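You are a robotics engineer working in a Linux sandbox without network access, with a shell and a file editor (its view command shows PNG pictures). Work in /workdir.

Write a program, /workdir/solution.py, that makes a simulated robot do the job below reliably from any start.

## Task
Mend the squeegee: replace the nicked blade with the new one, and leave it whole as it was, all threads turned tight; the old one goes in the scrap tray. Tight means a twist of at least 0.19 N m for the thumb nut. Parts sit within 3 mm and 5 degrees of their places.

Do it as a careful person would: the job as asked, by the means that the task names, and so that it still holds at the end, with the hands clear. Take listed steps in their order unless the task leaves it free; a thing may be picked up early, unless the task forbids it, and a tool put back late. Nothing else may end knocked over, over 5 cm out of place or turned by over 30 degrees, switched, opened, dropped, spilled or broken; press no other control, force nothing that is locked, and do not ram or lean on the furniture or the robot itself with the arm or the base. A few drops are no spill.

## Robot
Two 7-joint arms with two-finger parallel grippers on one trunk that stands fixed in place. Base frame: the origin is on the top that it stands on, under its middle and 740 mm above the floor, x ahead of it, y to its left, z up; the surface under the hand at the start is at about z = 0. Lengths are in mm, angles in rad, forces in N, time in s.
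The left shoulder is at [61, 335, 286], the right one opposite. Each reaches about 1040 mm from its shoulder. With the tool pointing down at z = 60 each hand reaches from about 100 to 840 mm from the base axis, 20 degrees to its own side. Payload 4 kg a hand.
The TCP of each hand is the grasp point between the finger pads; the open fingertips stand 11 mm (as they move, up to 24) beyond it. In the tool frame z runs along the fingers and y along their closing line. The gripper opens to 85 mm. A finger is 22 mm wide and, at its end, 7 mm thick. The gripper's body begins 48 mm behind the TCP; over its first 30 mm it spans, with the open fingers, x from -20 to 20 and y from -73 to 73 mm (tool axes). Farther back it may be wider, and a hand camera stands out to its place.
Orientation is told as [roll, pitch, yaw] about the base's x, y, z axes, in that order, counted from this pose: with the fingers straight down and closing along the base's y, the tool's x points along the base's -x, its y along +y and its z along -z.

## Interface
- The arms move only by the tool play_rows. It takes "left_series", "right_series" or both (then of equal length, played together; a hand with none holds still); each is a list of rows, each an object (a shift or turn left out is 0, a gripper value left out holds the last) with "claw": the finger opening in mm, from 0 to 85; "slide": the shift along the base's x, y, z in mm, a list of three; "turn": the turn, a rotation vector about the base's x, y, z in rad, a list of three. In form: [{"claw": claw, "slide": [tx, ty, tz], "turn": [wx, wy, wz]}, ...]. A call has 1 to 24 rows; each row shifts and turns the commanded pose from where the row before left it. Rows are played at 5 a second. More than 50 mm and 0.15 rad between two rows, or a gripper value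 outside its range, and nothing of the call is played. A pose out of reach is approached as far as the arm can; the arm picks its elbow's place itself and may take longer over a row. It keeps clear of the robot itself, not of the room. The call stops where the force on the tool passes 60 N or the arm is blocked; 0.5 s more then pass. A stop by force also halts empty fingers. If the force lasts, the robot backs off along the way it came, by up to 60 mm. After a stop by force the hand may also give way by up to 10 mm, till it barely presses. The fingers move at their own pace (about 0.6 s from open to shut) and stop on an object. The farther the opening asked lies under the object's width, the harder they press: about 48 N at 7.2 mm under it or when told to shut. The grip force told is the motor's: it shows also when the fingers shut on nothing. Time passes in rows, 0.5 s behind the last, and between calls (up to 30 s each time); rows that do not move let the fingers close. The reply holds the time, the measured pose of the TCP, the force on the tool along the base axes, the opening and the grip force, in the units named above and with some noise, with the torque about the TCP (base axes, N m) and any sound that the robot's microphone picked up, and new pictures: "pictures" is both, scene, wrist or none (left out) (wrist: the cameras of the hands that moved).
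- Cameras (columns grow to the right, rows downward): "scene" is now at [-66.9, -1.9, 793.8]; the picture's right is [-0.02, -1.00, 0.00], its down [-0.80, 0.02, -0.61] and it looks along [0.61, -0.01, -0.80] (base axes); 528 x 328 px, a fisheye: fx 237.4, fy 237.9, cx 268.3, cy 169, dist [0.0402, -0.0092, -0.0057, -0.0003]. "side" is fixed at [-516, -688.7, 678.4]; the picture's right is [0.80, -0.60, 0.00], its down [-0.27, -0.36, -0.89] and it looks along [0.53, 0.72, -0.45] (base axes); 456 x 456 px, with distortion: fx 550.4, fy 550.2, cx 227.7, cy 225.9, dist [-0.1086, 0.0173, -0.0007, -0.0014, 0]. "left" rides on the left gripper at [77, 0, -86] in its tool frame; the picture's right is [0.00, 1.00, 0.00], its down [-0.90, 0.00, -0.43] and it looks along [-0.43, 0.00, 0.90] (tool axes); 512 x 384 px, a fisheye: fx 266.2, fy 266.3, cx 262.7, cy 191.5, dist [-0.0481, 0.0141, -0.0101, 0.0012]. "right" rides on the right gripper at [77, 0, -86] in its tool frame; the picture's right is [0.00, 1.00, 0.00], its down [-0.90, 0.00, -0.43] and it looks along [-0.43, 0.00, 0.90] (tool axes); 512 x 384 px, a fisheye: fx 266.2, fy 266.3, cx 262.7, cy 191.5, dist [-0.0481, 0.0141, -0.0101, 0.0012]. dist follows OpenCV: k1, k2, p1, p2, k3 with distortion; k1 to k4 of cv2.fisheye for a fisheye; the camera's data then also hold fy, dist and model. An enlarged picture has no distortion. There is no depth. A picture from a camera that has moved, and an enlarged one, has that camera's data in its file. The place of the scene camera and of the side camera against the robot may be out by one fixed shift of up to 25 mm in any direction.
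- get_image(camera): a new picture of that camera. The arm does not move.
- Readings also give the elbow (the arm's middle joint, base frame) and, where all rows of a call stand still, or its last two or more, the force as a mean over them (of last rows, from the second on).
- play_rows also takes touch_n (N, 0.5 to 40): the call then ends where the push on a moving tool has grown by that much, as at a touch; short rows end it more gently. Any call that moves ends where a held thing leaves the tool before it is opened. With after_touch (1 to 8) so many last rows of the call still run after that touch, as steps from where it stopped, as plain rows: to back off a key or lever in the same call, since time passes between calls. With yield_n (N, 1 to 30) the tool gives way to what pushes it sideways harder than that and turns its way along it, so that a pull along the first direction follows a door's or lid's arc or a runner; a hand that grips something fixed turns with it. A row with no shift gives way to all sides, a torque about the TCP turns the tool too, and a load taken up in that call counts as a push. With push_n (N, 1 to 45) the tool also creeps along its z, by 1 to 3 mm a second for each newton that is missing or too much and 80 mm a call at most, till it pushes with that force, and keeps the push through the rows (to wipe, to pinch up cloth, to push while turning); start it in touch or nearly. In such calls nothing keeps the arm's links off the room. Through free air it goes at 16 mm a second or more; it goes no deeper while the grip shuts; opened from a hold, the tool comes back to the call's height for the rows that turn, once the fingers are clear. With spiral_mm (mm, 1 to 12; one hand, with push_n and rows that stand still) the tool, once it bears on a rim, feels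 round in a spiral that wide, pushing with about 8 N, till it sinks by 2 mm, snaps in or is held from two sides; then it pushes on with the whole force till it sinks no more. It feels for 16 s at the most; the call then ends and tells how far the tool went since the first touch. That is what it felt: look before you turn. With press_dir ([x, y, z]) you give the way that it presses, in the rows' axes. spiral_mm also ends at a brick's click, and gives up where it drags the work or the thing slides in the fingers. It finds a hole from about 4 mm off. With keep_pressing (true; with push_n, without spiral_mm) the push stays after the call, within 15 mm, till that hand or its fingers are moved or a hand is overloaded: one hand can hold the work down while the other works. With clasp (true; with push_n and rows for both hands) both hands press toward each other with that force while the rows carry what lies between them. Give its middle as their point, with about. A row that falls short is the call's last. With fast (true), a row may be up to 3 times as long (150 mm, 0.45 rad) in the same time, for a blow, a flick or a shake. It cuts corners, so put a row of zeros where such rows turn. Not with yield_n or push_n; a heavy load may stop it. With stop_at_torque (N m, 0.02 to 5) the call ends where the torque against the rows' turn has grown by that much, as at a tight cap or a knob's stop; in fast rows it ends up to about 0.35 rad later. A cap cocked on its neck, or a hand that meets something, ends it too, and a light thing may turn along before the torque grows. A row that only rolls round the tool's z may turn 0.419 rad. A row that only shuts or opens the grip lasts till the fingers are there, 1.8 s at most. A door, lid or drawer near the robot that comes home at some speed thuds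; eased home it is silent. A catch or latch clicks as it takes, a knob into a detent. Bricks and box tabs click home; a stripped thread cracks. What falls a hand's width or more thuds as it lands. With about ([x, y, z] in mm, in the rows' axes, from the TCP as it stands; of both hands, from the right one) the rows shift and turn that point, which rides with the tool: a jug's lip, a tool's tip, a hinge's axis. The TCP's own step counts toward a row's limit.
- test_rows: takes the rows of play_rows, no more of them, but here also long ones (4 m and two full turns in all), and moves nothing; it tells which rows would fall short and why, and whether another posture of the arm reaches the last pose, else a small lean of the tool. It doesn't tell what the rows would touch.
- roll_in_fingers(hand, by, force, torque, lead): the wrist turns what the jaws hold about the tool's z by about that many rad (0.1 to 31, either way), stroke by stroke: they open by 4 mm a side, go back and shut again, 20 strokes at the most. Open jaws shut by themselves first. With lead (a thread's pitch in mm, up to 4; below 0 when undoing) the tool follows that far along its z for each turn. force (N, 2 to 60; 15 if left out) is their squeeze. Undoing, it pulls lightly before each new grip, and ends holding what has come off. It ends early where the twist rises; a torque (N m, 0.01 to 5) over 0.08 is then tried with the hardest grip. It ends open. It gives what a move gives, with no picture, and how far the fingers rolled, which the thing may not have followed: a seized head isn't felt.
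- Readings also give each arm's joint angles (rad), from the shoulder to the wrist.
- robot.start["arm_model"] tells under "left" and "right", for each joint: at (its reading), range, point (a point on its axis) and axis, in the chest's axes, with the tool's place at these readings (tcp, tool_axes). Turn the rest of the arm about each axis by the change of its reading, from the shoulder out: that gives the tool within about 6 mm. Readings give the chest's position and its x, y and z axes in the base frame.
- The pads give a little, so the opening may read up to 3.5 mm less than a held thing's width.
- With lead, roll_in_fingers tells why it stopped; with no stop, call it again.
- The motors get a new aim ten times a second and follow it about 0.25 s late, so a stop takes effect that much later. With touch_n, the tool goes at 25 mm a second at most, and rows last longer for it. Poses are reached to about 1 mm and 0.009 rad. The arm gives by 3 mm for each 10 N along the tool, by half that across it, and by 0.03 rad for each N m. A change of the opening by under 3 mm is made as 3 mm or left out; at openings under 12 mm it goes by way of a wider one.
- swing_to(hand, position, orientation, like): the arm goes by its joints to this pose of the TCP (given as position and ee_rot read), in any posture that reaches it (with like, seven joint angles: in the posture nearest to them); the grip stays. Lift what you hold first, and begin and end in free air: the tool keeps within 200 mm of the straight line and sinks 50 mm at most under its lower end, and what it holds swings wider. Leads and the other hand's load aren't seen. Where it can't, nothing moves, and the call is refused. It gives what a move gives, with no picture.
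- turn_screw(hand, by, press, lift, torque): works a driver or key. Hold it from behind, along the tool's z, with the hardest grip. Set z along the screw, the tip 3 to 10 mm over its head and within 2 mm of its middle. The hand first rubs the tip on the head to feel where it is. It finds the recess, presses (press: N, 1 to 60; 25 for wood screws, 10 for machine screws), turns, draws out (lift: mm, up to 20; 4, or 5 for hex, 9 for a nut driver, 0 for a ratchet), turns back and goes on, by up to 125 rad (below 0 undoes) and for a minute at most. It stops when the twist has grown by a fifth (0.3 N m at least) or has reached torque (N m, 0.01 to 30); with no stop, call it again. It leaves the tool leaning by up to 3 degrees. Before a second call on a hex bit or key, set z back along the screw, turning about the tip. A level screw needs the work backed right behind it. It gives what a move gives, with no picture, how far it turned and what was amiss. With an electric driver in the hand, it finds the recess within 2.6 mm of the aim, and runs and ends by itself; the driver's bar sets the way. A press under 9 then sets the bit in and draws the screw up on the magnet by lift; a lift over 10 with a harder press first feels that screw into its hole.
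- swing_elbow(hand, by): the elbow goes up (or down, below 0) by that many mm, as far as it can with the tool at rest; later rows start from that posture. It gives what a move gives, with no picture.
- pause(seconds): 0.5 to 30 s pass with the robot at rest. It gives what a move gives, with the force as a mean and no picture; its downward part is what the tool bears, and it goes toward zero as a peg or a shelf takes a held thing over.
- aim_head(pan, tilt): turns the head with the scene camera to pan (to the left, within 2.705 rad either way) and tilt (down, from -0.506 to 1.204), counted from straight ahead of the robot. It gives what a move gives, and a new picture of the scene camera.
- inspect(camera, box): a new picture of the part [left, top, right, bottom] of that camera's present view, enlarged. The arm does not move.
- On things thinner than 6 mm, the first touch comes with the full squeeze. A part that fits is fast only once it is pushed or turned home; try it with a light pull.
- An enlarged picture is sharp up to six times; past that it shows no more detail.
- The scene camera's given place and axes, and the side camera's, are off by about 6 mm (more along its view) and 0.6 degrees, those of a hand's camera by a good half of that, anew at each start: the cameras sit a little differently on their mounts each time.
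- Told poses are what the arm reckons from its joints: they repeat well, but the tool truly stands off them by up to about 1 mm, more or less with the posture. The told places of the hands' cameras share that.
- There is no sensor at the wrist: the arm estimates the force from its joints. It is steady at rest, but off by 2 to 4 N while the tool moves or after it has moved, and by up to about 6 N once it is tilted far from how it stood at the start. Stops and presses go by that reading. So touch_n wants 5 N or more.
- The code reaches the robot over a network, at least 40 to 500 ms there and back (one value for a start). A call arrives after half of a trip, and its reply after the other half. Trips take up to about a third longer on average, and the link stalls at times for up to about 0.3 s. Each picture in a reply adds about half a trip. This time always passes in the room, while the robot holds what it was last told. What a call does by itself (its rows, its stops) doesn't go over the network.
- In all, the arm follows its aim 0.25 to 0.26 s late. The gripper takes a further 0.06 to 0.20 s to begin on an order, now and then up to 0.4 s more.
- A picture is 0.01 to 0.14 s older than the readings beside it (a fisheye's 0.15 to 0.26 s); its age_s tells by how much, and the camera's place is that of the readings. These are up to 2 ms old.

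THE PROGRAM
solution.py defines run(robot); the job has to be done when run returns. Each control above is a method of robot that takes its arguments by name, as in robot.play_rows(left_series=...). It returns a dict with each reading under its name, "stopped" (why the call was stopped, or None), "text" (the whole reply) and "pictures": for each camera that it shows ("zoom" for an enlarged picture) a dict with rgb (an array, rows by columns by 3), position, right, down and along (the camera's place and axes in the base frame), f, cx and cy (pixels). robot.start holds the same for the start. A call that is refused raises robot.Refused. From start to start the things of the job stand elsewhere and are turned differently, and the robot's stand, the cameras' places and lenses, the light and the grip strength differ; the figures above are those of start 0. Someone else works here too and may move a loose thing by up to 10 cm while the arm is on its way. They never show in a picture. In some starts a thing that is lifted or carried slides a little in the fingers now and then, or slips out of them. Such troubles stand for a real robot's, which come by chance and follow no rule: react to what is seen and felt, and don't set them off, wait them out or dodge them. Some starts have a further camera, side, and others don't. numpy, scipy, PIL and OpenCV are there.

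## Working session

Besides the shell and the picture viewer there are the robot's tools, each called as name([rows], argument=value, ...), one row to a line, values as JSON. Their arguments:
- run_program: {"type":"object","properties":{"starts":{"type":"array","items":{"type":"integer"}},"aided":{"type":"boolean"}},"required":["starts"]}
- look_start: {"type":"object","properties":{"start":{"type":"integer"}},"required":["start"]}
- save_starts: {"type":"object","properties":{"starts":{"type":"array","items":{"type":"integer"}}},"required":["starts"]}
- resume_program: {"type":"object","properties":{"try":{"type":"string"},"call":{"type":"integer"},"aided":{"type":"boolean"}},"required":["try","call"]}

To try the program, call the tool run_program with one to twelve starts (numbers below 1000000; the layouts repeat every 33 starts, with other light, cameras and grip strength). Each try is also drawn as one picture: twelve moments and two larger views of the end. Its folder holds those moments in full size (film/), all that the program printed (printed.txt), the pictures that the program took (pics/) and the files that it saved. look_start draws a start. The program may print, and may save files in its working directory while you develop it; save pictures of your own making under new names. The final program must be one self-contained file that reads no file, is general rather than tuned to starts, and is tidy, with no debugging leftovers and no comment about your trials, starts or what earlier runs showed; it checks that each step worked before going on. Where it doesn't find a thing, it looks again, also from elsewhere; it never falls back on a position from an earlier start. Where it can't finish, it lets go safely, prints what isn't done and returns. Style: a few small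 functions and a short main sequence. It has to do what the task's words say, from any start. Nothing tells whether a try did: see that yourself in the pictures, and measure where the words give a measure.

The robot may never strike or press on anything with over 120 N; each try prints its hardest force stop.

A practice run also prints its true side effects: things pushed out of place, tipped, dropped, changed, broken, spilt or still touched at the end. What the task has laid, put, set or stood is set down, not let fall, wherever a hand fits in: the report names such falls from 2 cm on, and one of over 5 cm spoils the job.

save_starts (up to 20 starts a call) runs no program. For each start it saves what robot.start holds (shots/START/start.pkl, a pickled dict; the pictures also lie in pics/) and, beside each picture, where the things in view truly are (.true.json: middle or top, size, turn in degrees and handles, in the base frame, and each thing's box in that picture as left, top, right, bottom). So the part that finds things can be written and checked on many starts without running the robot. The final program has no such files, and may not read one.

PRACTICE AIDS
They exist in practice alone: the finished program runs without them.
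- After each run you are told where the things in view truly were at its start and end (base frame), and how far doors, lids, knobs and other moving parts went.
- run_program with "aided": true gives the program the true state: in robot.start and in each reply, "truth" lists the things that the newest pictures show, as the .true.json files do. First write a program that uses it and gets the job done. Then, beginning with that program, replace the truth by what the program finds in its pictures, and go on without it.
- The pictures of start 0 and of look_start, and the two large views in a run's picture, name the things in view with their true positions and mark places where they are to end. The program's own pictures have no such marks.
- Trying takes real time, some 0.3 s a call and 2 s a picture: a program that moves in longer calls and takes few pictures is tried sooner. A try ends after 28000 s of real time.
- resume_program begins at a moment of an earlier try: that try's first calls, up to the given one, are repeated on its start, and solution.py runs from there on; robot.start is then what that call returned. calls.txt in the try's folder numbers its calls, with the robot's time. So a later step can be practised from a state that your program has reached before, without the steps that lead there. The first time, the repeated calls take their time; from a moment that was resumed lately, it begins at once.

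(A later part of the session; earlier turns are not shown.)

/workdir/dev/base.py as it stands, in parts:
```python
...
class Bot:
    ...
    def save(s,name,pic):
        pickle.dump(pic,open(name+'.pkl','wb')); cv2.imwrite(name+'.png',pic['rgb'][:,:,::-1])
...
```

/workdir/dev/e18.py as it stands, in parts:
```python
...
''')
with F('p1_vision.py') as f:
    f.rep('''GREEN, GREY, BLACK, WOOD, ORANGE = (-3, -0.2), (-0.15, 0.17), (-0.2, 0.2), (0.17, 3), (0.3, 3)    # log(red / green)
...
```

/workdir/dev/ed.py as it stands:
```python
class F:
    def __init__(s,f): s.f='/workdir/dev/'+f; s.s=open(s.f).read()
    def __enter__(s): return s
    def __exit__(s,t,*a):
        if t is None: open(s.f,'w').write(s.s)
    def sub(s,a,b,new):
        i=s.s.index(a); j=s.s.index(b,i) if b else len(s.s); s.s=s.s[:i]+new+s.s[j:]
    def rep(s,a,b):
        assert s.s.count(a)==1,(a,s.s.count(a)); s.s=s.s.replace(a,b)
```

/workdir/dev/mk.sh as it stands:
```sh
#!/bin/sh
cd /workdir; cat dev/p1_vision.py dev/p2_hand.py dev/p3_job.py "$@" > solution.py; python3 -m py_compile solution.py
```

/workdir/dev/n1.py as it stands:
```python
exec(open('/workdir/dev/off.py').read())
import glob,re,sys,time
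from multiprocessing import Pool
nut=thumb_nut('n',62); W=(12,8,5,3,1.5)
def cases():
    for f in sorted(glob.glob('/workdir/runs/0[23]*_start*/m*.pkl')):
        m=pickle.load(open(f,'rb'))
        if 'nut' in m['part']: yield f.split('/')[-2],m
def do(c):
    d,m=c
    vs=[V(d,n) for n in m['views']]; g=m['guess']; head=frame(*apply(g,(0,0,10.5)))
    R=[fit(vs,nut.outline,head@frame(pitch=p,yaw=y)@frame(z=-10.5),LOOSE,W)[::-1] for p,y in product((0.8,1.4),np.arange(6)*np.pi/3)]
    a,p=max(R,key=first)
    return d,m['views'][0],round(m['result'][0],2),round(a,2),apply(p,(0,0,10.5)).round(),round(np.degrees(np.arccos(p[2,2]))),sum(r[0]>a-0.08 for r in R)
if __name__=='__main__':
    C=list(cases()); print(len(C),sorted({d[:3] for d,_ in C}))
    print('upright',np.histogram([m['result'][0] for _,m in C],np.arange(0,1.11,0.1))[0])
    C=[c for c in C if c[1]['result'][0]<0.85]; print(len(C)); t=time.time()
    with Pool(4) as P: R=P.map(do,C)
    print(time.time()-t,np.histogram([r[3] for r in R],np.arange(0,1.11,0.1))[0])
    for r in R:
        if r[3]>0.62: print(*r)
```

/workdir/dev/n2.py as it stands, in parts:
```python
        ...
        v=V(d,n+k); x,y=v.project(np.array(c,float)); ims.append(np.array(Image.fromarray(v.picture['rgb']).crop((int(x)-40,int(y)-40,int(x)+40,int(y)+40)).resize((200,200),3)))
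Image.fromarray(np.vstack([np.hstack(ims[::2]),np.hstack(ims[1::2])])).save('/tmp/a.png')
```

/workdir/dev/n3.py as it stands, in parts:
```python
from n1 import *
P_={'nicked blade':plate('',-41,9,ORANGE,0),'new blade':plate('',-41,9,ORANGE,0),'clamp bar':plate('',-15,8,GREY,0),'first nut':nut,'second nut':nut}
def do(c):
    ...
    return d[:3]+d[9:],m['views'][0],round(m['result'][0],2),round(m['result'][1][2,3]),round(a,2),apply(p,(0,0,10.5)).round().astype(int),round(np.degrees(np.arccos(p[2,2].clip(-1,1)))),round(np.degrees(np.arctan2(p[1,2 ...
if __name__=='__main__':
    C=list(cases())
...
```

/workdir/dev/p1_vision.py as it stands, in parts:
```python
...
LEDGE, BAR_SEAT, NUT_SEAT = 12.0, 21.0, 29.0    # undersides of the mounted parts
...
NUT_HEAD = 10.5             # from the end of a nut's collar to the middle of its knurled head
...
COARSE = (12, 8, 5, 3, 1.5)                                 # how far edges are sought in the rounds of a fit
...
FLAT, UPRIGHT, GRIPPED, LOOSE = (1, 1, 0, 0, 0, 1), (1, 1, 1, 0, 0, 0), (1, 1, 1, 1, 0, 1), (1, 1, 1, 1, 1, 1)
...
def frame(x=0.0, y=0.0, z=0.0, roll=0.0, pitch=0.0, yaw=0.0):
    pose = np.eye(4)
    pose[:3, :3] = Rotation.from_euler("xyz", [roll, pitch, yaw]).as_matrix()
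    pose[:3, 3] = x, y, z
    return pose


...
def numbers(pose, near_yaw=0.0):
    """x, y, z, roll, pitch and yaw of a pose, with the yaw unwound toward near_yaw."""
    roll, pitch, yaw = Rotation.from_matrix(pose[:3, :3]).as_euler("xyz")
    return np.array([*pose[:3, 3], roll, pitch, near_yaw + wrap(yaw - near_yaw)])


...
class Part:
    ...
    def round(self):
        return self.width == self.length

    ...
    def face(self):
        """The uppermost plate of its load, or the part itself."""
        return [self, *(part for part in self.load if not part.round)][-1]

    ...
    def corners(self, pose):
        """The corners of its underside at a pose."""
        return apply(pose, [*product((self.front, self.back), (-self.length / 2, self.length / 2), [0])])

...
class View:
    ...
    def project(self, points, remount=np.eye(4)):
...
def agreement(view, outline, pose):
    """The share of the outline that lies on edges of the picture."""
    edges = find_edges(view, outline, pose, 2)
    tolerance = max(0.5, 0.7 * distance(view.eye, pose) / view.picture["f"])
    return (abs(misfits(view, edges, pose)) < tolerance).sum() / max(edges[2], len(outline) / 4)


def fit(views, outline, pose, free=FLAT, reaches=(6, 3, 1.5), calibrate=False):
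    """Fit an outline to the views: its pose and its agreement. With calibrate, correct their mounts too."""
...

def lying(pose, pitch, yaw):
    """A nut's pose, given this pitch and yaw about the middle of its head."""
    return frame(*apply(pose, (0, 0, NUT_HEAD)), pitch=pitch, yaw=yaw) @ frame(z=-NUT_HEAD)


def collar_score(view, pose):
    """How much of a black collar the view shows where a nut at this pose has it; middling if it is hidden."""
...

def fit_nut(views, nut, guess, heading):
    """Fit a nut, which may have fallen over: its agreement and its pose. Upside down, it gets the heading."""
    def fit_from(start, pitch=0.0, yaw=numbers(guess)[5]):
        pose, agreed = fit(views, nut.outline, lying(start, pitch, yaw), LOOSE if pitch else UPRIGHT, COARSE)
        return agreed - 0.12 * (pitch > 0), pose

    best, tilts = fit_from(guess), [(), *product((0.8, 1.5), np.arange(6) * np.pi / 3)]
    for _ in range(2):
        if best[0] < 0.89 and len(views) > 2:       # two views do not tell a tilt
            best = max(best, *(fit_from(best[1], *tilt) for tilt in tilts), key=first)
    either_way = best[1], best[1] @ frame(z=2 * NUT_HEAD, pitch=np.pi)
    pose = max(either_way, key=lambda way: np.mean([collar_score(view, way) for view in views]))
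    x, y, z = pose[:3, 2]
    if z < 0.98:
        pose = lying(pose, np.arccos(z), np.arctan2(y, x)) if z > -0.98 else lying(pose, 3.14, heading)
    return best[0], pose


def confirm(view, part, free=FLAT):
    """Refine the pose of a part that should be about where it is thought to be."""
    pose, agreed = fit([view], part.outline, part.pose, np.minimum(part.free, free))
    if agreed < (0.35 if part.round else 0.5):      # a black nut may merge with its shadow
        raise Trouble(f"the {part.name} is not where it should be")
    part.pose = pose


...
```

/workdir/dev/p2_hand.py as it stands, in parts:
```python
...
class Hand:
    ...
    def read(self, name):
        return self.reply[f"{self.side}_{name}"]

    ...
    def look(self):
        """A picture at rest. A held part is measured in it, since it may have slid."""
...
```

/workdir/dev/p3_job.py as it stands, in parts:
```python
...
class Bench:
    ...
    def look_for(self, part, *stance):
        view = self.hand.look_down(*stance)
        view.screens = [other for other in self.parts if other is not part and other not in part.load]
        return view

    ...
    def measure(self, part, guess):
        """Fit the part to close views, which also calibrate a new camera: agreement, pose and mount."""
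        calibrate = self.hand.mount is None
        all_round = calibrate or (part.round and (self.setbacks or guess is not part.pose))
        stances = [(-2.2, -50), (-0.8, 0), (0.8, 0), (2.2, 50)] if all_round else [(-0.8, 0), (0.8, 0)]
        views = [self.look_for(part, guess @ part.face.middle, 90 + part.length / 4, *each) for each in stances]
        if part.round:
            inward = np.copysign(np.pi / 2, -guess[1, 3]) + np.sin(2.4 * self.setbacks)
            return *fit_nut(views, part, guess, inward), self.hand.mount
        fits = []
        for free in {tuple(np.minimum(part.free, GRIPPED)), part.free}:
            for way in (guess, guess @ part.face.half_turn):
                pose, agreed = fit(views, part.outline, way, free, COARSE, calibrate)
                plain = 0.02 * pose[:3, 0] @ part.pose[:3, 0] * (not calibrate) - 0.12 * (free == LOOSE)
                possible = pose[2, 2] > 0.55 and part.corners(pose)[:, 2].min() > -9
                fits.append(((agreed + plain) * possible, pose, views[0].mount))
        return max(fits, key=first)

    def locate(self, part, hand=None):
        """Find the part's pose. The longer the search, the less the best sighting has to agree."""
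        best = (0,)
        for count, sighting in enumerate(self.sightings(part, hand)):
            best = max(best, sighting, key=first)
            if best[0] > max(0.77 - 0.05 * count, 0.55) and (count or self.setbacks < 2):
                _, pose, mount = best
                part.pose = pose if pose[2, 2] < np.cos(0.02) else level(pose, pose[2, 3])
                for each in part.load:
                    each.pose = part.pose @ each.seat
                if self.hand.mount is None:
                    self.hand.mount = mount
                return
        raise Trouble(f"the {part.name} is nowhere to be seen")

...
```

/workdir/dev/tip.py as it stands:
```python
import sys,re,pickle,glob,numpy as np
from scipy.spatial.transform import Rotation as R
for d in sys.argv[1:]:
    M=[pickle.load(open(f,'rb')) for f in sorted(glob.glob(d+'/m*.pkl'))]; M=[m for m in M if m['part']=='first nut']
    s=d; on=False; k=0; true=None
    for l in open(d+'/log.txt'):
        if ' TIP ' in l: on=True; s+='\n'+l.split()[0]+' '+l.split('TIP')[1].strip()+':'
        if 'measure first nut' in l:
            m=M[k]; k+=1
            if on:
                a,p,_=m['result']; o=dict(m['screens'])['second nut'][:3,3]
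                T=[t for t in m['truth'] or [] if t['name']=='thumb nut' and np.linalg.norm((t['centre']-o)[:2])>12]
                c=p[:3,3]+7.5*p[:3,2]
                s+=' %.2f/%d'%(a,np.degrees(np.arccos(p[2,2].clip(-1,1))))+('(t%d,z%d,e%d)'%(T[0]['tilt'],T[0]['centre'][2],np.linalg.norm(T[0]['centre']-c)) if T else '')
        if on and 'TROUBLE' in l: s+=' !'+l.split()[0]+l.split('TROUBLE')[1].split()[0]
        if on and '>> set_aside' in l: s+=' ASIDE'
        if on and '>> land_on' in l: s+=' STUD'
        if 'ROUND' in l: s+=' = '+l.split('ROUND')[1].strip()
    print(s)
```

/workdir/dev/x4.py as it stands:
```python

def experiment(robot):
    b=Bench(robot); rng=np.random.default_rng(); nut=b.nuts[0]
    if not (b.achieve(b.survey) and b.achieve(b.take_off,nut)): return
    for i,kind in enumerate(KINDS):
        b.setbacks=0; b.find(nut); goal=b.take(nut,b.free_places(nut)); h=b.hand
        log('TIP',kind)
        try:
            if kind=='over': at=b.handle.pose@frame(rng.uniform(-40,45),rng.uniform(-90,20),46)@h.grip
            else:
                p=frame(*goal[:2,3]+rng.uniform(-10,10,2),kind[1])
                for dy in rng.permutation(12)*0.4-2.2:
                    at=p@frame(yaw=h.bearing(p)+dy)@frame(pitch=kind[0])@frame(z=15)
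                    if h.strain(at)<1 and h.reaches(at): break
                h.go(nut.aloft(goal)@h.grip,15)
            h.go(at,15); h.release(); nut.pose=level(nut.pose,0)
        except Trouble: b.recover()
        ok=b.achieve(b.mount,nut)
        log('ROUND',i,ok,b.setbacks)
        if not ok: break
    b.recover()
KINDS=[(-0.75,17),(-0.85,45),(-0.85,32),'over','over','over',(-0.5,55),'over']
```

```bash
cd /workdir/dev; cat > n6.py <<'E'
from n3 import *
import itertools
def load():
    for f in sorted(glob.glob('/workdir/runs/04[2-9]_start*/m*.pkl')):
        m=pickle.load(open(f,'rb'))
        if m['part']!='first nut' or len(m['views'])<4: continue
        o=dict(m['screens'])['second nut'][:3,3]
        T=[t for t in m['truth'] or [] if t['name']=='thumb nut' and np.linalg.norm((t['centre']-o)[:2])>12]
        if T and T[0]['tilt']>20 and np.linalg.norm((T[0]['centre']-m['guess'][:3,3])[:2])<30: yield f.split('/')[-2],m,T[0]
def views(d,m):
    vs=[V(d,n) for n in m['views']]
    for v in vs: v.screens=[replace(P_[n],pose=p) for n,p in m.get('screens',[]) if p is not None]
    return vs
def do(c):
    d,m,t=c; vs=views(d,m)
    R=[fit(vs,nut.outline,frame(*t['centre'],pitch=np.radians(t['tilt']),yaw=y)@frame(z=-7.5),LOOSE,(3,2,1.5))[::-1] for y in np.arange(24)*np.pi/12]
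    a,p=max(R,key=first)
    return d,m['views'][0],(m['guess'][:3,3]+(0,0,7.5)-t['centre']).round(),round(m['result'][0],2),'true',round(a,2),round(np.degrees(np.arccos(p[2,2]))),round(np.degrees(np.arctan2(p[1,2],p[0,2]))),[round(float(agreement(v,nut.outline,p)),2) for v in vs],'coarse from true',round(fit(vs,nut.outline,p,LOOSE,COARSE)[1],2)
if __name__=='__main__':
    C=list(load())
    with Pool(2) as P:
        for r in P.map(do,C): print(*r)
    from PIL import Image
    rows=[]
    for d,m,t in (C[2],C[-6]):
        ims=[]
        for v in views(d,m):
            x,y=v.project(np.array(t['centre'],float)); ims.append(np.array(Image.fromarray(v.picture['rgb']).crop((int(x)-45,int(y)-45,int(x)+45,int(y)+45)).resize((225,225),3)))
        rows.append(np.hstack(ims))
    Image.fromarray(np.vstack(rows)).save('/tmp/a.png')
E
OMP_NUM_THREADS=1 timeout 570 python3 n6.py
```

```text
042_start1 63 [ 5. -0.  8.] 0.7 true 0.82 90 93 [0.77, 0.85, 0.81, 0.84] coarse from true 0.82
042_start1 67 [ 2. -0. -4.] 0.72 true 0.84 90 92 [0.76, 0.95, 0.8, 0.85] coarse from true 0.84
042_start1 124 [1. 1. 2.] 0.39 true 0.84 91 -163 [0.74, 0.79, 0.91, 0.93] coarse from true 0.46
042_start1 133 [ 0. -0.  2.] 0.39 true 0.92 88 -166 [0.91, 0.92, 0.93, 0.92] coarse from true 0.44
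042_start1 139 [ 0. -0.  2.] 0.39 true 0.88 88 -165 [0.95, 0.91, 0.94, 0.73] coarse from true 0.41
042_start1 159 [ 13.   3. -26.] 0.45 true 0.83 89 -165 [0.91, 0.84, 0.84, 0.73] coarse from true 0.49
042_start1 165 [1. 1. 2.] 0.41 true 0.9 88 -166 [0.91, 0.97, 0.99, 0.72] coarse from true 0.47
042_start1 174 [ 0. -0.  2.] 0.4 true 0.9 88 -166 [0.97, 0.94, 0.96, 0.73] coarse from true 0.48
042_start1 180 [ 0. -0.  2.] 0.41 true 0.9 91 -164 [0.82, 0.84, 0.95, 0.99] coarse from true 0.33
042_start1 200 [ 13.   3. -26.] 0.45 true 0.85 89 -165 [0.95, 0.85, 0.88, 0.73] coarse from true 0.49
042_start1 206 [1. 1. 2.] 0.38 true 0.9 89 -166 [0.93, 0.91, 0.93, 0.81] coarse from true 0.49
042_start1 215 [ 0. -0.  2.] 0.42 true 0.9 88 -165 [0.97, 0.88, 0.93, 0.82] coarse from true 0.48
042_start1 221 [ 0. -0.  2.] 0.41 true 0.85 88 -165 [0.97, 0.93, 0.88, 0.62] coarse from true 0.44
042_start1 241 [ 13.   3. -26.] 0.44 true 0.88 89 -164 [0.95, 0.83, 0.87, 0.87] coarse from true 0.55
042_start1 256 [-2.  2.  2.] 0.72 true 0.86 87 -166 [0.91, 0.84, 0.87, 0.8] coarse from true 0.83
042_start1 361 [ 4. -1.  8.] 0.7 true 0.81 90 89 [0.8, 0.81, 0.8, 0.81] coarse from true 0.81
042_start1 365 [ 2. -1. -6.] 0.69 true 0.81 91 89 [0.77, 0.85, 0.79, 0.81] coarse from true 0.78
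042_start1 397 [ 2.  3. 12.] 0.74 true 0.62 86 40 [0.73, 0.53, 0.63, 0.59] coarse from true 0.48
042_start1 404 [-5.  1. 19.] 0.79 true 0.59 92 -162 [0.71, 0.56, 0.51, 0.6] coarse from true 0.51
042_start1 411 [-4. -3. 20.] 0.76 true 0.7 88 -164 [0.74, 0.67, 0.54, 0.87] coarse from true 0.48
042_start1 425 [ 8. -2.  3.] 0.7 true 0.83 89 -101 [0.82, 0.71, 0.94, 0.85] coarse from true 0.8
042_start1 431 [3. 1. 8.] 0.75 true 0.84 88 -100 [0.82, 0.75, 0.89, 0.89] coarse from true 0.83
042_start16 52 [-0.  1. -6.] 0.78 true 0.89 90 -76 [0.84, 0.93, 0.88, 0.93] coarse from true 0.9
042_start16 218 [ 2.  1. -2.] 0.85 true 0.96 40 175 [0.98, 1.0, 0.91, 0.97] coarse from true 0.97
```

View /tmp/a.png

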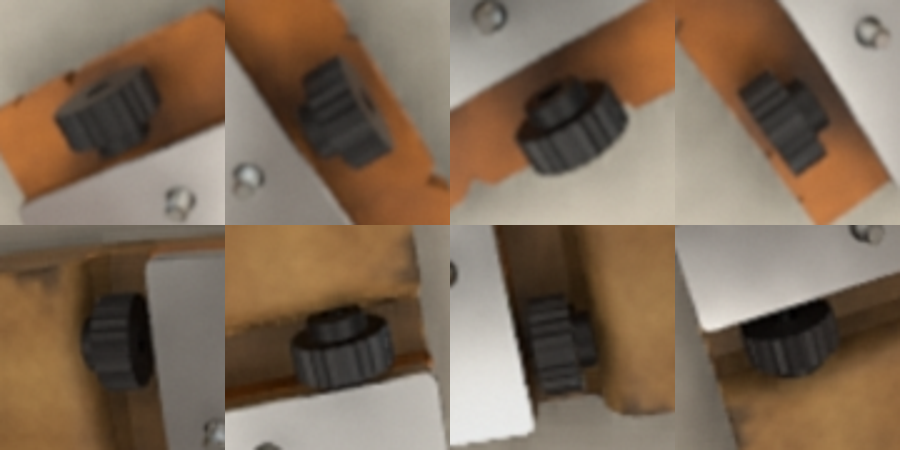

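```bash
cd /workdir/dev; python3 - <<'E'
exec(open('ed.py').read())
with F('p1_vision.py') as f:
    f.sub('    def fit_from(start','    either_way','''    def fit_from(start, reaches, pitch=0.0, yaw=numbers(guess)[5]):
        pose, agreed = fit(views, nut.outline, lying(start, pitch, yaw), LOOSE if pitch else UPRIGHT, reaches)
        return agreed - 0.12 * (pitch > 0), pose

    best, tilts = fit_from(guess, COARSE), [(), *product((0.8, 1.5), np.arange(7) * 0.9)]
    for reaches in (COARSE, COARSE[2:], (3, 3, 1.5)):
        if best[0] < 0.89 and len(views) > 2:       # two views do not tell a tilt
            best = max(best, *(fit_from(best[1], reaches, *tilt) for tilt in tilts), key=first)
''')
E
cat > n7.py <<'E'
from n6 import *
def load():
    for f in sorted(glob.glob('/workdir/runs/04[2-9]_start*/m*.pkl')):
        m=pickle.load(open(f,'rb'))
        if m['part']!='first nut' or len(m['views'])<4 or m['result'][0]>0.89: continue
        o=dict(m['screens'])['second nut'][:3,3]
        T=[t for t in m['truth'] or [] if t['name']=='thumb nut' and np.linalg.norm((t['centre']-o)[:2])>12]
        yield f.split('/')[-2],m,T
def do(c):
    d,m,T=c; t=time.process_time(); a,p=fit_nut(views(d,m),nut,m['guess'],1.57); c=p[:3,3]+7.5*p[:3,2]
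    return '%d %.2f>%.2f/%d,%d'%(m['views'][0],m['result'][0],a,np.degrees(np.arccos(p[2,2].clip(-1,1))),np.degrees(np.arctan2(p[1,2],p[0,2])))+('(t%d,e%d)'%(T[0]['tilt'],np.linalg.norm(T[0]['centre']-c)) if T else '')+' %ds'%(time.process_time()-t)
if __name__=='__main__':
    with Pool(2) as P: print(' | '.join(P.map(do,list(load()))))
E
OMP_NUM_THREADS=1 timeout 570 python3 n7.py; cd ../runs; ../dev/lg 042_start16 780 830 "lower|fit|TROUBLE|land" 130; ../dev/lg 042_start16 1075 1088 "fit|TROUBLE|measure" 130;  ../dev/lg 042_start1 229 366 "grasp|feel|land |fit|TROUBLE" 130
```

```text
63 0.70>0.70/90,92(t90,e1) 9s | 67 0.72>0.72/90,92(t90,e1) 8s | 124 0.39>0.39/0,0(t90,e2) 9s | 133 0.39>0.80/87,-165(t90,e1) 9s | 139 0.39>0.40/0,0(t90,e2) 9s | 159 0.45>0.44/99,-168(t90,e2) 6s | 165 0.41>0.76/88,-165(t90,e1) 8s | 174 0.40>0.77/91,-164(t90,e1) 9s | 180 0.41>0.73/87,-165(t90,e1) 8s | 200 0.45>0.74/89,-164(t90,e1) 6s | 206 0.38>0.80/90,-164(t90,e1) 9s | 215 0.42>0.77/88,-165(t90,e1) 8s | 221 0.41>0.76/91,-164(t90,e1) 8s | 241 0.44>0.44/33,41(t90,e22) 5s | 247 0.38>0.35/93,-69(t90,e160) 10s | 256 0.72>0.74/87,-164(t90,e1) 8s | 361 0.70>0.70/90,88(t90,e1) 8s | 365 0.69>0.69/90,88(t90,e1) 8s | 397 0.74>0.77/179,89(t90,e6) 7s | 404 0.79>0.79/179,89(t90,e6) 8s | 411 0.76>0.75/0,0(t90,e4) 8s | 425 0.70>0.72/88,-99(t90,e1) 8s | 431 0.75>0.73/90,-101(t90,e1) 8s | 442 0.70>0.64/0,0(t0,e2) 8s | 52 0.78>0.78/89,-76(t90,e0) 8s | 64 0.19>0.12/0,0(t0,e74) 6s | 70 0.36>0.37/0,0(t0,e18) 10s | 181 0.89>0.89/0,0(t10,e0) 7s | 218 0.85>0.85/38,173(t40,e1) 7s
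788 fit v187 [351.5 -34.2 23 0 0 0] -> ([351.3 -34.7 23 0 0 0],0.95)
795 fit v188 [278.7 -23.7 44.9 0 0 71.1] -> ([278.5 -23.2 44.9 0 0 71.1],0.74)
795 fit v188 [292 13.1 0 0 0 71.2] -> ([291.8 12.8 0 0 0 71.2],0.87)
795 >> land_on_stud first nut [-0 -62 35 0 0 0]
797 lower left [321.2 2.7 29 0 0 71.2] -> 2.43 
798 >> land [350.5 -7.3 37.1 0 0 71.2]
800 lower left [350.5 -7.3 37.1 0 0 71.2] -> 2.10 
803 fit v189 [350.5 -7.3 45.9 0 0 71.1] -> ([350.1 -7.1 45.9 0 0 71.1],0.79)
805 lower left [350.5 -7.3 37.1 0 0 71.2] -> 2.10 
808 fit v190 [350.4 -7.4 45.8 0 0 71.1] -> ([350.4 -7.6 45.8 0 0 71.1],0.72)
810 lower left [350.9 -6 37.1 0 0 71.2] -> 1.80 
813 fit v191 [351.3 -5.7 45.9 0 0.1 71.1] -> ([351.5 -5.6 45.9 0 0.1 71.1],0.76)
815 lower left [349.3 -6.8 37.1 0 0 71.2] -> 2.20 
818 fit v192 [348.8 -7 45.7 0.1 0.1 71.1] -> ([349.2 -7.3 45.7 0.1 0.1 71.1],0.70)
820 lower left [350.1 -8.5 37.1 0 0 71.2] -> 1.70 
823 fit v193 [350.2 -8.6 46.1 0.1 0.1 71.1] -> ([350.1 -8.5 46.1 0.1 0.1 71.1],0.76)
825 lower left [351.7 -7.7 37.1 0 0 71.2] -> -1.10 
828 fit v194 [351.3 -7.4 46.3 0.1 -0.1 71.5] -> ([351.5 -6.8 46.3 0.1 -0.1 71.5],0.69)
828 !!! TROUBLE land the first nut does not go down to its place
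1075 measure handle [292.3 12.9 0 0 0 70.7] -> (1.00,[292.3 12.9 0 0 0 70.8])
1079 fit v252 [339.5 -4.8 30.2 0 0 0] -> ([339.3 -4.9 30.2 0 0 0],0.91)
1086 fit v253 [278.8 -24.3 45.6 0.1 0.2 70.7] -> ([280 -24.7 45.6 0.1 0.2 70.7],0.91)
1086 fit v253 [292.3 12.9 0 0 0 70.8] -> ([290.2 6.8 0 0 0 67.1],0.45)
1086 !!! TROUBLE bring the handle is not where it should be
229 fit v047 [290.2 -15.1 46.6 -0.1 -0.3 15.4] -> ([290.8 -15.4 46.6 -0.1 -0.3 15.4],0.81)
229 fit v047 [273.5 45.6 0 0 0 15.4] -> ([273.7 44.1 0.1 0.4 0 15.4],0.86)
271 >> grasp left first nut [-9.6 0 27.5 0 24.1 -180]
277 fit v058 [400.7 -145.2 16.2 180 0.1 -90] -> ([400.7 -144.3 16.2 180 0.1 -90],0.96)
279 feel left [400.7 -134.8 21.7 0 -48.7 -90] -> 1.57 
281 >> land [160.5 -53.1 0 0 0 90]
283 feel left [161 -64.4 22.7 0 24.2 -90] -> 6.11 
330 >> grasp left first nut [-3.5 0 26.5 0 8.6 -180]
333 fit v073 [156.7 -62.8 13.5 -180 89.9 -87.8] -> ([157.1 -62.8 14.3 -180 89.9 -87.8],0.90)
335 feel left [156.7 -53.5 26.2 0 -17.2 -87.8] -> -0.85 
337 >> land [160.5 -5.1 0 0 0 92.2]
339 feel left [161 -8.6 20.6 -0.2 8.7 -88.1] -> 4.64 
355 >> grasp left first nut [0 0 25.1 0 0 -90]
358 fit v078 [161.4 -16.8 -0.1 0 0 92.2] -> ([161.1 -16.6 -0.1 0 0 92.2],1.00)
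360 feel left [161.1 -16.6 25 0 0 2.2] -> -0.07 
365 fit v079 [234.6 33.7 45.5 -0.1 -0.2 15.1] -> ([234.5 36.4 45.5 -0.1 -0.2 15.1],0.85)
365 !!! TROUBLE bring the first nut has slid in the fingers
```

```bash
cd /workdir/dev; python3 - <<'E'
exec(open('ed.py').read())
with F('p1_vision.py') as f:
    f.sub('def fit_nut(','def confirm(','''def fit_nut(views, nut, guess):
    """The same for a nut. It may have fallen over, but it takes more than two views to tell a tilt."""
    def fit_from(start, reaches, pitch=0.0, yaw=numbers(guess)[5]):
        pose, agreed = fit(views, nut.outline, lying(start, pitch, yaw), LOOSE if pitch else UPRIGHT, reaches)
        return agreed - 0.12 * (pitch > 0), pose, views[0].mount

    best, tilts = fit_from(guess, COARSE), [(), *product((0.8, 1.5), np.arange(7) * 0.9)]
    for reaches in (COARSE, COARSE[2:], (3, 3, 1.5)):
        if best[0] < 0.89 and len(views) > 2:
            best = max(best, *(fit_from(best[1], reaches, *tilt) for tilt in tilts), key=first)
    return best


def way_up(views, pose, heading):
    """A nut's pose with its collar where the views show it, tilted about its y; upside down it gets the heading."""
    flipped = pose @ frame(z=2 * NUT_HEAD, pitch=np.pi)
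    on_stud = pose[2, 2] > 0.98 and pose[2, 3] > NUT_SEAT - 2
    if not on_stud and sum(collar_score(view, flipped) - collar_score(view, pose) for view in views) > 0:
        pose = flipped
    x, y, z = pose[:3, 2]
    if abs(z) < 0.98:
        return lying(pose, np.arccos(z), np.arctan2(y, x))
    return lying(pose, 0, numbers(pose)[5]) if z > 0 else lying(pose, 3.14, heading)


''')
    f.rep('''def lying(''','''def fit_oblong(views, part, guess, calibrate):
    """Fit a part that may lie either way round: its agreement, its pose and the mount of the camera."""
    fits = []
    for free in {tuple(np.minimum(part.free, GRIPPED)), part.free}:
        for way in (guess, guess @ part.face.half_turn):
            pose, agreed = fit(views, part.outline, way, free, COARSE, calibrate)
            plain = 0.02 * pose[:3, 0] @ part.pose[:3, 0] * (not calibrate) - 0.12 * (free == LOOSE)
            possible = pose[2, 2] > 0.55 and part.corners(pose)[:, 2].min() > -9
            fits.append(((agreed + plain) * possible, pose, views[0].mount))
    return max(fits, key=first)


def lying(''')
with F('p3_job.py') as f:
    f.sub('''        calibrate = self.hand.mount is None
''','''    def locate(''','''        def look(stances):
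            return [self.look_for(part, guess @ part.face.middle, 90 + part.length / 4, *each) for each in stances]

        calibrate, around = self.hand.mount is None, [(-2.2, -50), (-0.8, 0), (0.8, 0), (2.2, 50)]
        views = look(around if calibrate else around[1:3])
        if not part.round:
            return fit_oblong(views, part, guess, calibrate)
        if self.setbacks or fit_nut(views, part, guess)[0] < 0.89:
            views += look([around[3], around[0]])
        agreed, pose, mount = fit_nut(views, part, guess)
        inward = np.copysign(np.pi / 2, -pose[1, 3]) + np.sin(2.4 * self.setbacks)
        return agreed, way_up(views, pose, inward), mount

''')
E
sed -i "s/^KINDS=.*/KINDS=[(-0.85,45),'over',(-0.5,55),'over',(-0.85,55),(-0.6,60),'over']/" x4.py
cat >> x4.py <<'E'
_e4=experiment
def experiment(robot):
    if robot.start['pictures']['scene']['rgb'].shape[0]: return _e4(robot)
E
./mk.sh dev/p9_debug.py dev/x4.py; awk 'length>118' p[123]_[vhj]*.py
```

```text
(no output)
```

run_program(starts=[9,8,14,30], aided=true)

```text
start 9: the program ran to its end; ended at 1878 s after 1043 calls; force stops 0; side effects: none; picture: runs/043_start9/film.png
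truly, at the start (base frame, mm): squeegee handle middle [412.0, 136.0, 18.0], turned -97.0 degrees; new blade middle [180.0, 217.0, 17.0], turned -79.0 degrees; clamp bar middle [379.0, 140.0, 25.0], turned -97.0 degrees; thumb nut middle [387.0, 202.0, 36.0], turned -97.0 degrees; thumb nut middle [372.0, 79.0, 36.0], turned -97.0 degrees; nicked blade middle [366.0, 142.0, 16.0], turned -97.0 degrees; scrap top [201.0, -131.0, 4.0], turned 156.0 degrees; leaflet middle [605.0, 43.0, 133.0], turned -89.0 degrees; scrap tray middle [201.0, -131.0, 15.0], turned 156.0 degrees; blade rest middle [180.0, 217.0, 6.0], turned -79.0 degrees
truly, at the end (base frame, mm): squeegee handle middle [405.0, 129.0, 18.0], turned -99.0 degrees; new blade middle [180.0, 217.0, 17.0], turned -79.0 degrees; clamp bar middle [373.0, 135.0, 25.0], turned -99.0 degrees; thumb nut middle [382.0, 196.0, 36.0], turned -99.0 degrees; thumb nut middle [363.0, 73.0, 42.0], turned 179.0 degrees; nicked blade middle [360.0, 137.0, 16.0], turned -99.0 degrees; scrap top [201.0, -131.0, 4.0], turned 156.0 degrees; cloud piece middle [344.0, -883.0, 12.0], turned -78.0 degrees; headland piece middle [232.0, -875.0, 12.0], turned -73.0 degrees; relief ink tin middle [620.0, -712.0, 35.0], turned -84.0 degrees; sky piece middle [330.0, -1004.0, 12.0], turned -99.0 degrees; relief ink tin middle [640.0, -832.0, 28.0], turned -67.0 degrees; hull piece middle [220.0, -1012.0, 12.0], turned -104.0 degrees

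start 8: the program crashed; ended at 861 s after 438 calls; force stops 0; side effects: sq nut1 is still touched; picture: runs/043_start8/film.png
truly, at the start (base frame, mm): squeegee handle middle [175.0, -4.0, 18.0], turned -100.0 degrees; new blade middle [288.0, 256.0, 17.0], turned -52.0 degrees; clamp bar middle [142.0, 2.0, 25.0], turned -100.0 degrees; thumb nut middle [153.0, 63.0, 36.0], turned -100.0 degrees; thumb nut middle [132.0, -59.0, 36.0], turned -100.0 degrees; nicked blade middle [130.0, 4.0, 16.0], turned -100.0 degrees; scrap top [298.0, -328.0, 4.0], turned -72.0 degrees; leaflet middle [533.0, -72.0, 133.0], turned -91.0 degrees; blade rest middle [288.0, 256.0, 6.0], turned -52.0 degrees; scrap tray middle [298.0, -328.0, 15.0], turned -72.0 degrees; screen ink pot middle [620.0, -488.0, 65.0], turned -102.0 degrees
truly, at the end (base frame, mm): squeegee handle middle [175.0, -1.0, 18.0], turned -100.0 degrees; new blade middle [288.0, 256.0, 17.0], turned -52.0 degrees; clamp bar middle [143.0, 4.0, 25.0], turned -100.0 degrees; thumb nut middle [154.0, 65.0, 36.0], turned -100.0 degrees; thumb nut middle [132.0, -56.0, 53.0], turned -69.0 degrees; nicked blade middle [130.0, 6.0, 16.0], turned -100.0 degrees; scrap top [298.0, -328.0, 4.0], turned -72.0 degrees; scrap tray middle [298.0, -328.0, 15.0], turned -72.0 degrees; cloud piece middle [344.0, -883.0, 12.0], turned -78.0 degrees; blade rest middle [288.0, 256.0, 6.0], turned -52.0 degrees; headland piece middle [232.0, -875.0, 12.0], turned -73.0 degrees; leaflet middle [533.0, -72.0, 133.0], turned -91.0 degrees; relief ink tin middle [620.0, -712.0, 35.0], turned -84.0 degrees; sky piece middle [330.0, -1004.0, 12.0], turned -99.0 degrees; hull piece middle [220.0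, -1012.0, 12.0], turned -104.0 degrees; relief ink tin middle [640.0, -832.0, 28.0], turned -67.0 degrees
Traceback (most recent call last):
  File "solution.py", line 1131, in run
    try: (globals().get('experiment') or _run)(_Robot(robot))
         ~~~~~~~~~~~~~~~~~~~~~~~~~~~~~~~~~~~~~^^^^^^^^^^^^^^^
  File "solution.py", line 1157, in experiment
    if robot.start['pictures']['scene']['rgb'].shape[0]: return _e4(robot)
                                                                ~~~^^^^^^^
  File "solution.py", line 1138, in experiment
    b.setbacks=0; b.find(nut); goal=b.take(nut,b.free_places(nut)); h=b.hand
                                    ~~~~~~^^^^^^^^^^^^^^^^^^^^^^^^
  File "solution.py", line 1060, in g
    try: r=f(*a,**k)
           ~^^^^^^^^
  File "solution.py", line 849, in take
    self.lift_off(part)
    ~~~~~~~~~~~~~^^^^^^
  File "solution.py", line 1060, in g
    try: r=f(*a,**k)
           ~^^^^^^^^
  File "solution.py", line 859, in lift_off
    if screwed and fit([hand.look()], handle.outline, handle.pose, GRIPPED)[0][2, 3] > 5:
                        ~~~~~~~~~^^
  File "solution.py", line 584, in look
    raise Trouble(f"the {part.name} has slid in the fingers")
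<run_path>.Trouble: the first nut has slid in the fingers

start 14: the program ran to its end; ended at 2445 s after 1269 calls; force stops 0; side effects: none; picture: runs/043_start14/film.png
truly, at the start (base frame, mm): squeegee handle middle [239.0, 215.0, 18.0], turned -99.0 degrees; new blade middle [198.0, 501.0, 17.0], turned -117.0 degrees; clamp bar middle [206.0, 220.0, 25.0], turned -99.0 degrees; thumb nut middle [216.0, 281.0, 36.0], turned -99.0 degrees; thumb nut middle [197.0, 158.0, 36.0], turned -99.0 degrees; nicked blade middle [194.0, 222.0, 16.0], turned -99.0 degrees; scrap top [185.0, -90.0, 4.0], turned -81.0 degrees; leaflet middle [477.0, 146.0, 133.0], turned -76.0 degrees; scrap tray middle [185.0, -90.0, 15.0], turned -81.0 degrees; blade rest middle [198.0, 501.0, 6.0], turned -117.0 degrees; screen ink pot middle [620.0, -288.0, 65.0], turned -102.0 degrees
truly, at the end (base frame, mm): squeegee handle middle [234.0, 203.0, 18.0], turned -99.0 degrees; new blade middle [198.0, 501.0, 17.0], turned -117.0 degrees; clamp bar middle [202.0, 208.0, 25.0], turned -99.0 degrees; thumb nut middle [212.0, 270.0, 36.0], turned -99.0 degrees; thumb nut middle [192.0, 147.0, 42.0], turned -152.0 degrees; nicked blade middle [189.0, 210.0, 16.0], turned -99.0 degrees; scrap top [185.0, -90.0, 4.0], turned -81.0 degrees; sky piece middle [329.0, -804.0, 12.0], turned -99.0 degrees; cloud piece middle [344.0, -683.0, 12.0], turned -78.0 degrees; headland piece middle [232.0, -675.0, 12.0], turned -73.0 degrees; hull piece middle [219.0, -812.0, 12.0], turned -104.0 degrees; blade rest middle [198.0, 501.0, 6.0], turned -117.0 degrees; relief ink tin middle [640.0, -632.0, 28.0], turned -67.0 degrees
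Setback: the first nut has slid in the fingers.

start 30: the program ran to its end; ended at 2792 s after 1209 calls; force stops 0; side effects: none; picture: runs/043_start30/film.png
truly, at the start (base frame, mm): squeegee handle middle [323.0, 52.0, 18.0], turned -147.0 degrees; new blade middle [164.0, 321.0, 17.0], turned -92.0 degrees; clamp bar middle [305.0, 80.0, 25.0], turned -147.0 degrees; thumb nut middle [357.0, 114.0, 36.0], turned -147.0 degrees; thumb nut middle [253.0, 46.0, 36.0], turned -147.0 degrees; nicked blade middle [298.0, 91.0, 16.0], turned -147.0 degrees; scrap top [345.0, -233.0, 4.0], turned -114.0 degrees; leaflet middle [593.0, 76.0, 133.0], turned -92.0 degrees; scrap tray middle [345.0, -233.0, 15.0], turned -114.0 degrees; blade rest middle [164.0, 321.0, 6.0], turned -92.0 degrees; screen ink pot middle [620.0, -388.0, 65.0], turned -102.0 degrees
truly, at the end (base frame, mm): squeegee handle middle [318.0, 45.0, 18.0], turned -147.0 degrees; new blade middle [165.0, 321.0, 17.0], turned -91.0 degrees; clamp bar middle [300.0, 72.0, 25.0], turned -147.0 degrees; thumb nut middle [352.0, 106.0, 36.0], turned -146.0 degrees; thumb nut middle [248.0, 38.0, 42.0], turned -39.0 degrees; nicked blade middle [293.0, 83.0, 16.0], turned -147.0 degrees; scrap top [345.0, -233.0, 4.0], turned -114.0 degrees; cloud piece middle [344.0, -783.0, 12.0], turned -78.0 degrees; headland piece middle [232.0, -775.0, 12.0], turned -73.0 degrees; sky piece middle [330.0, -904.0, 12.0], turned -99.0 degrees; hull piece middle [220.0, -912.0, 12.0], turned -104.0 degrees; relief ink tin middle [620.0, -612.0, 35.0], turned -84.0 degrees; relief ink tin middle [640.0, -732.0, 28.0], turned -67.0 degrees
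Setback: the first nut has slid in the fingers.
Setback: something is in the fingers' way at the first nut.
Setback: the first nut has slid in the fingers.
```

```bash
cd /workdir/runs; python3 ../dev/tip.py 043_* | sed -E 's/ [01]\.[09][0-9]\/0\(t0,z42,e[01]\)//g'; for d in 043_*; do for a in $(grep "TROUBLE.*slid" $d/log.txt | awk '{print $1}'); do echo $d; ../dev/lg $d $((a-9)) $a "fit|TROUBLE|feel|TRUE" 125 | tail -7; done; done
```

```text
043_start14
160 (-0.85, 45): 0.00/0 1.00/179 ASIDE 0.73/89(t90,z12,e1) 0.77/90(t90,z12,e1) ASIDE 0.37/0(t0,z8,e12) 0.96/0(t0,z8,e0) STUD = 0 True 0
357 over: 0.00/0(t0,z36,e28) 0.97/0(t0,z36,e1) STUD = 1 True 0
446 (-0.5, 55): 0.43/94(t180,z8,e8) 0.99/179(t180,z8,e0) ASIDE 0.73/90(t90,z12,e1) 0.74/90(t90,z12,e1) ASIDE 0.31/86(t0,z8,e6) 0.99/0(t0,z8,e0) STUD = 2 True 0
627 over: 0.75/0(t90,z25,e5) !666bring 0.74/89(t90,z12,e1) 0.72/88(t90,z12,e1) ASIDE 0.99/0(t0,z8,e0) STUD = 3 True 1
808 (-0.85, 55): 0.00/0 0.99/179 ASIDE 0.76/90(t90,z13,e1) 0.72/90(t90,z13,e1) ASIDE 0.31/60(t0,z8,e19) 0.99/0(t0,z8,e0) STUD = 4 True 0
1030 (-0.6, 60): 0.99/179 ASIDE 0.76/89(t90,z13,e1) 0.77/90(t90,z13,e1) ASIDE 0.99/0(t0,z8,e0) STUD = 5 True 0
1202 over: 0.22/0(t0,z36,e29) 0.99/0(t0,z36,e1) STUD = 6 True 0
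043_start30
163 (-0.85, 45): 0.10/0 0.99/179 ASIDE 0.70/89(t90,z12,e1) 0.72/90(t90,z12,e1) ASIDE 0.96/0(t0,z8,e1) STUD = 0 True 0
332 over: 0.85/0(t12,z30,e0) STUD !398land 0.94/0(t0,z8,e0) STUD = 1 True 1
489 (-0.5, 55): 0.11/0(t180,z8,e27) 0.99/179(t180,z8,e0) ASIDE 0.69/90(t90,z13,e0) 0.73/88(t90,z13,e1) ASIDE 0.98/0(t0,z8,e0) STUD = 2 True 0
657 over: 0.92/0(t0,z29,e0) STUD = 3 True 0
728 (-0.85, 55): 0.10/0 0.93/179 ASIDE !771grasp 0.98/179 ASIDE 0.75/90(t90,z12,e0) 0.75/89(t90,z12,e1) ASIDE !865land 0.27/85(t0,z8,e6) 0.94/0(t0,z8,e0) STUD 0.87/0(t0,z42,e0) = 4 True 2
1038 (-0.6, 60): 0.10/0(t90,z13,e47) 0.78/88(t90,z13,e1) ASIDE 0.99/0(t0,z8,e1) STUD = 5 True 0
1155 over: 0.98/0(t0,z36,e0) STUD = 6 True 0
043_start8
163 (-0.85, 45): 0.07/0(t180,z8,e60) 0.99/179(t180,z8,e0) ASIDE 0.75/90(t90,z13,e1) 0.74/90(t90,z13,e1) ASIDE 0.29/0(t0,z8,e11) 0.99/0(t0,z8,e0) STUD = 0 True 0
352 over: 0.85/0(t9,z30,e0) STUD = 1 True 0 !438lift_off
043_start9
164 (-0.85, 45): 0.00/0(t180,z8,e58) 0.99/179(t180,z8,e0) ASIDE 0.66/91(t90,z13,e1) 0.69/91(t90,z13,e1) 0.68/92(t90,z13,e1) ASIDE 0.14/0(t0,z8,e23) 0.99/0(t0,z8,e0) STUD = 0 True 0
358 over: 0.48/100(t0,z36,e15) 0.98/0(t0,z36,e1) STUD = 1 True 0
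447 (-0.5, 55): 0.99/0(t0,z8,e0) STUD = 2 True 0
514 over: 0.32/0(t180,z8,e79) 0.99/179(t180,z8,e0) ASIDE 0.66/89(t90,z13,e1) 0.69/89(t90,z13,e1) 0.66/89(t90,z13,e1) ASIDE 0.99/0(t0,z8,e0) STUD = 3 True 0
693 (-0.85, 55): 0.39/0 0.99/179 ASIDE 0.71/91(t90,z12,e1) 0.73/90(t90,z12,e1) ASIDE 0.99/0(t0,z8,e0) STUD = 4 True 0
872 (-0.6, 60): 0.00/0(t0,z8,e74) 0.96/0(t0,z8,e0) STUD = 5 True 0
957 over: 0.80/42(t45,z30,e0) ASIDE 1.00/0(t0,z8,e0) STUD = 6 True 0
043_start14
661 feel right [231.5 197.5 42.4 0 24.1 -8.4] -> 4.85 
662 TRUE nut 225,199,24 y-7 t89
663 TRUE nut 225,198,54 y-7 t89
664 TRUE nut 166,219,54 y-7 t89
665 TRUE nut 213,275,36 y-9 t0
666 fit v155 [162.8 219.7 45.5 0 -0.1 -9.3] -> ([166.3 217.8 45.5 0 -0.1 -9.3],0.57)
666 !!! TROUBLE bring the first nut has slid in the fingers
043_start30
393 fit v086 [250.6 46.9 45.7 0.1 0 -58] -> ([250.7 46.7 45.7 0.1 0 -58],0.70)
394 TRUE nut 251,46,53 y17 t12
395 TRUE nut 252,44,46 y17 t13
395 feel right [256.6 37 59.3 0.2 -25.9 123.1] -> 6.50 
396 TRUE nut 252,43,54 y17 t13
398 fit v087 [250.4 44.5 45.8 0.2 0 -58] -> ([251.8 43 45.8 0.2 0 -58],0.76)
398 !!! TROUBLE land the first nut has slid in the fingers
043_start30
860 TRUE nut 205,137,64 y160 t90
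861 TRUE nut 353,109,36 y-57 t0; nut 193,142,60 y101 t64
862 TRUE nut 193,142,14 y100 t63
862 feel right [190.5 142.6 23.5 0.1 0 -20] -> 0.74 
863 TRUE nut 192,142,65 y100 t63
865 fit v196 [191.8 141.7 46.7 0 0.1 -20.3] -> ([189.5 144.1 46.7 0 0.1 -20.3],0.53)
865 !!! TROUBLE land the first nut has slid in the fingers
043_start8
432 fit v096 [133 -56.9 35.7 0 0 -10.1] -> ([133.1 -57 35.7 0 0 -10.1],0.98)
434 feel left [133.1 -57 60.8 0 0 -100.1] -> 0.33 
435 TRUE handle 175,-1,18 y-10 t0; nut 132,-57,42 y21 t0
436 TRUE nut 132,-57,53 y21 t0
437 TRUE nut 132,-56,53 y21 t0
438 fit v097 [132.5 -57.9 45.9 0 0 -10.1] -> ([131.7 -56 45.9 0 0 -10.1],0.94)
438 !!! TROUBLE lift_off the first nut has slid in the fingers
```

```bash
cd /workdir; cat dev/mk.sh; ls dev dev/bak; ls runs | tail -5; dev/mk.sh; wc solution.py; python3 -c "import ast;ast.parse(open('solution.py').read())"
```

```text
#!/bin/sh
cd /workdir; cat dev/p1_vision.py dev/p2_hand.py dev/p3_job.py "$@" > solution.py; python3 -m py_compile solution.py
dev:
bak
barlog.py
base.py
cm.png
cm.py
drift.py
e1.py
e10.py
e11.py
e12.py
e13.py
e14.py
e15.py
e16.py
e17.py
e18.py
e19.py
e2.py
e3.py
e4.py
e5.py
e6.py
e7.py
e8.py
e9.py
ed.py
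flip.py
gaps.py
last.py
lg
mk.sh
mont.py
moved.py
mv
n1.py
n2.py
n3.py
n4.py
n5.py
n6.py
n7.py
odd.py
off.py
p1_vision.py
p2_hand.py
p3_job.py
p3_old.py
p9_debug.py
pr.py
rel.py
seat
sheet.py
sumry.py
t.png
t1.py
t2.png
tip.py
tq.py
tw.py
vt.py
x1.py
x2.py
x3.py
x4.py

dev/bak:
p1_037.py
p1_040.py
p1_vision.py
p2_037.py
p2_040.py
p2_hand.py
p3_037.py
p3_040.py
p3_job.py
solution_040.py
042_start16
043_start14
043_start30
043_start8
043_start9
 1036  6261 50872 solution.py
```

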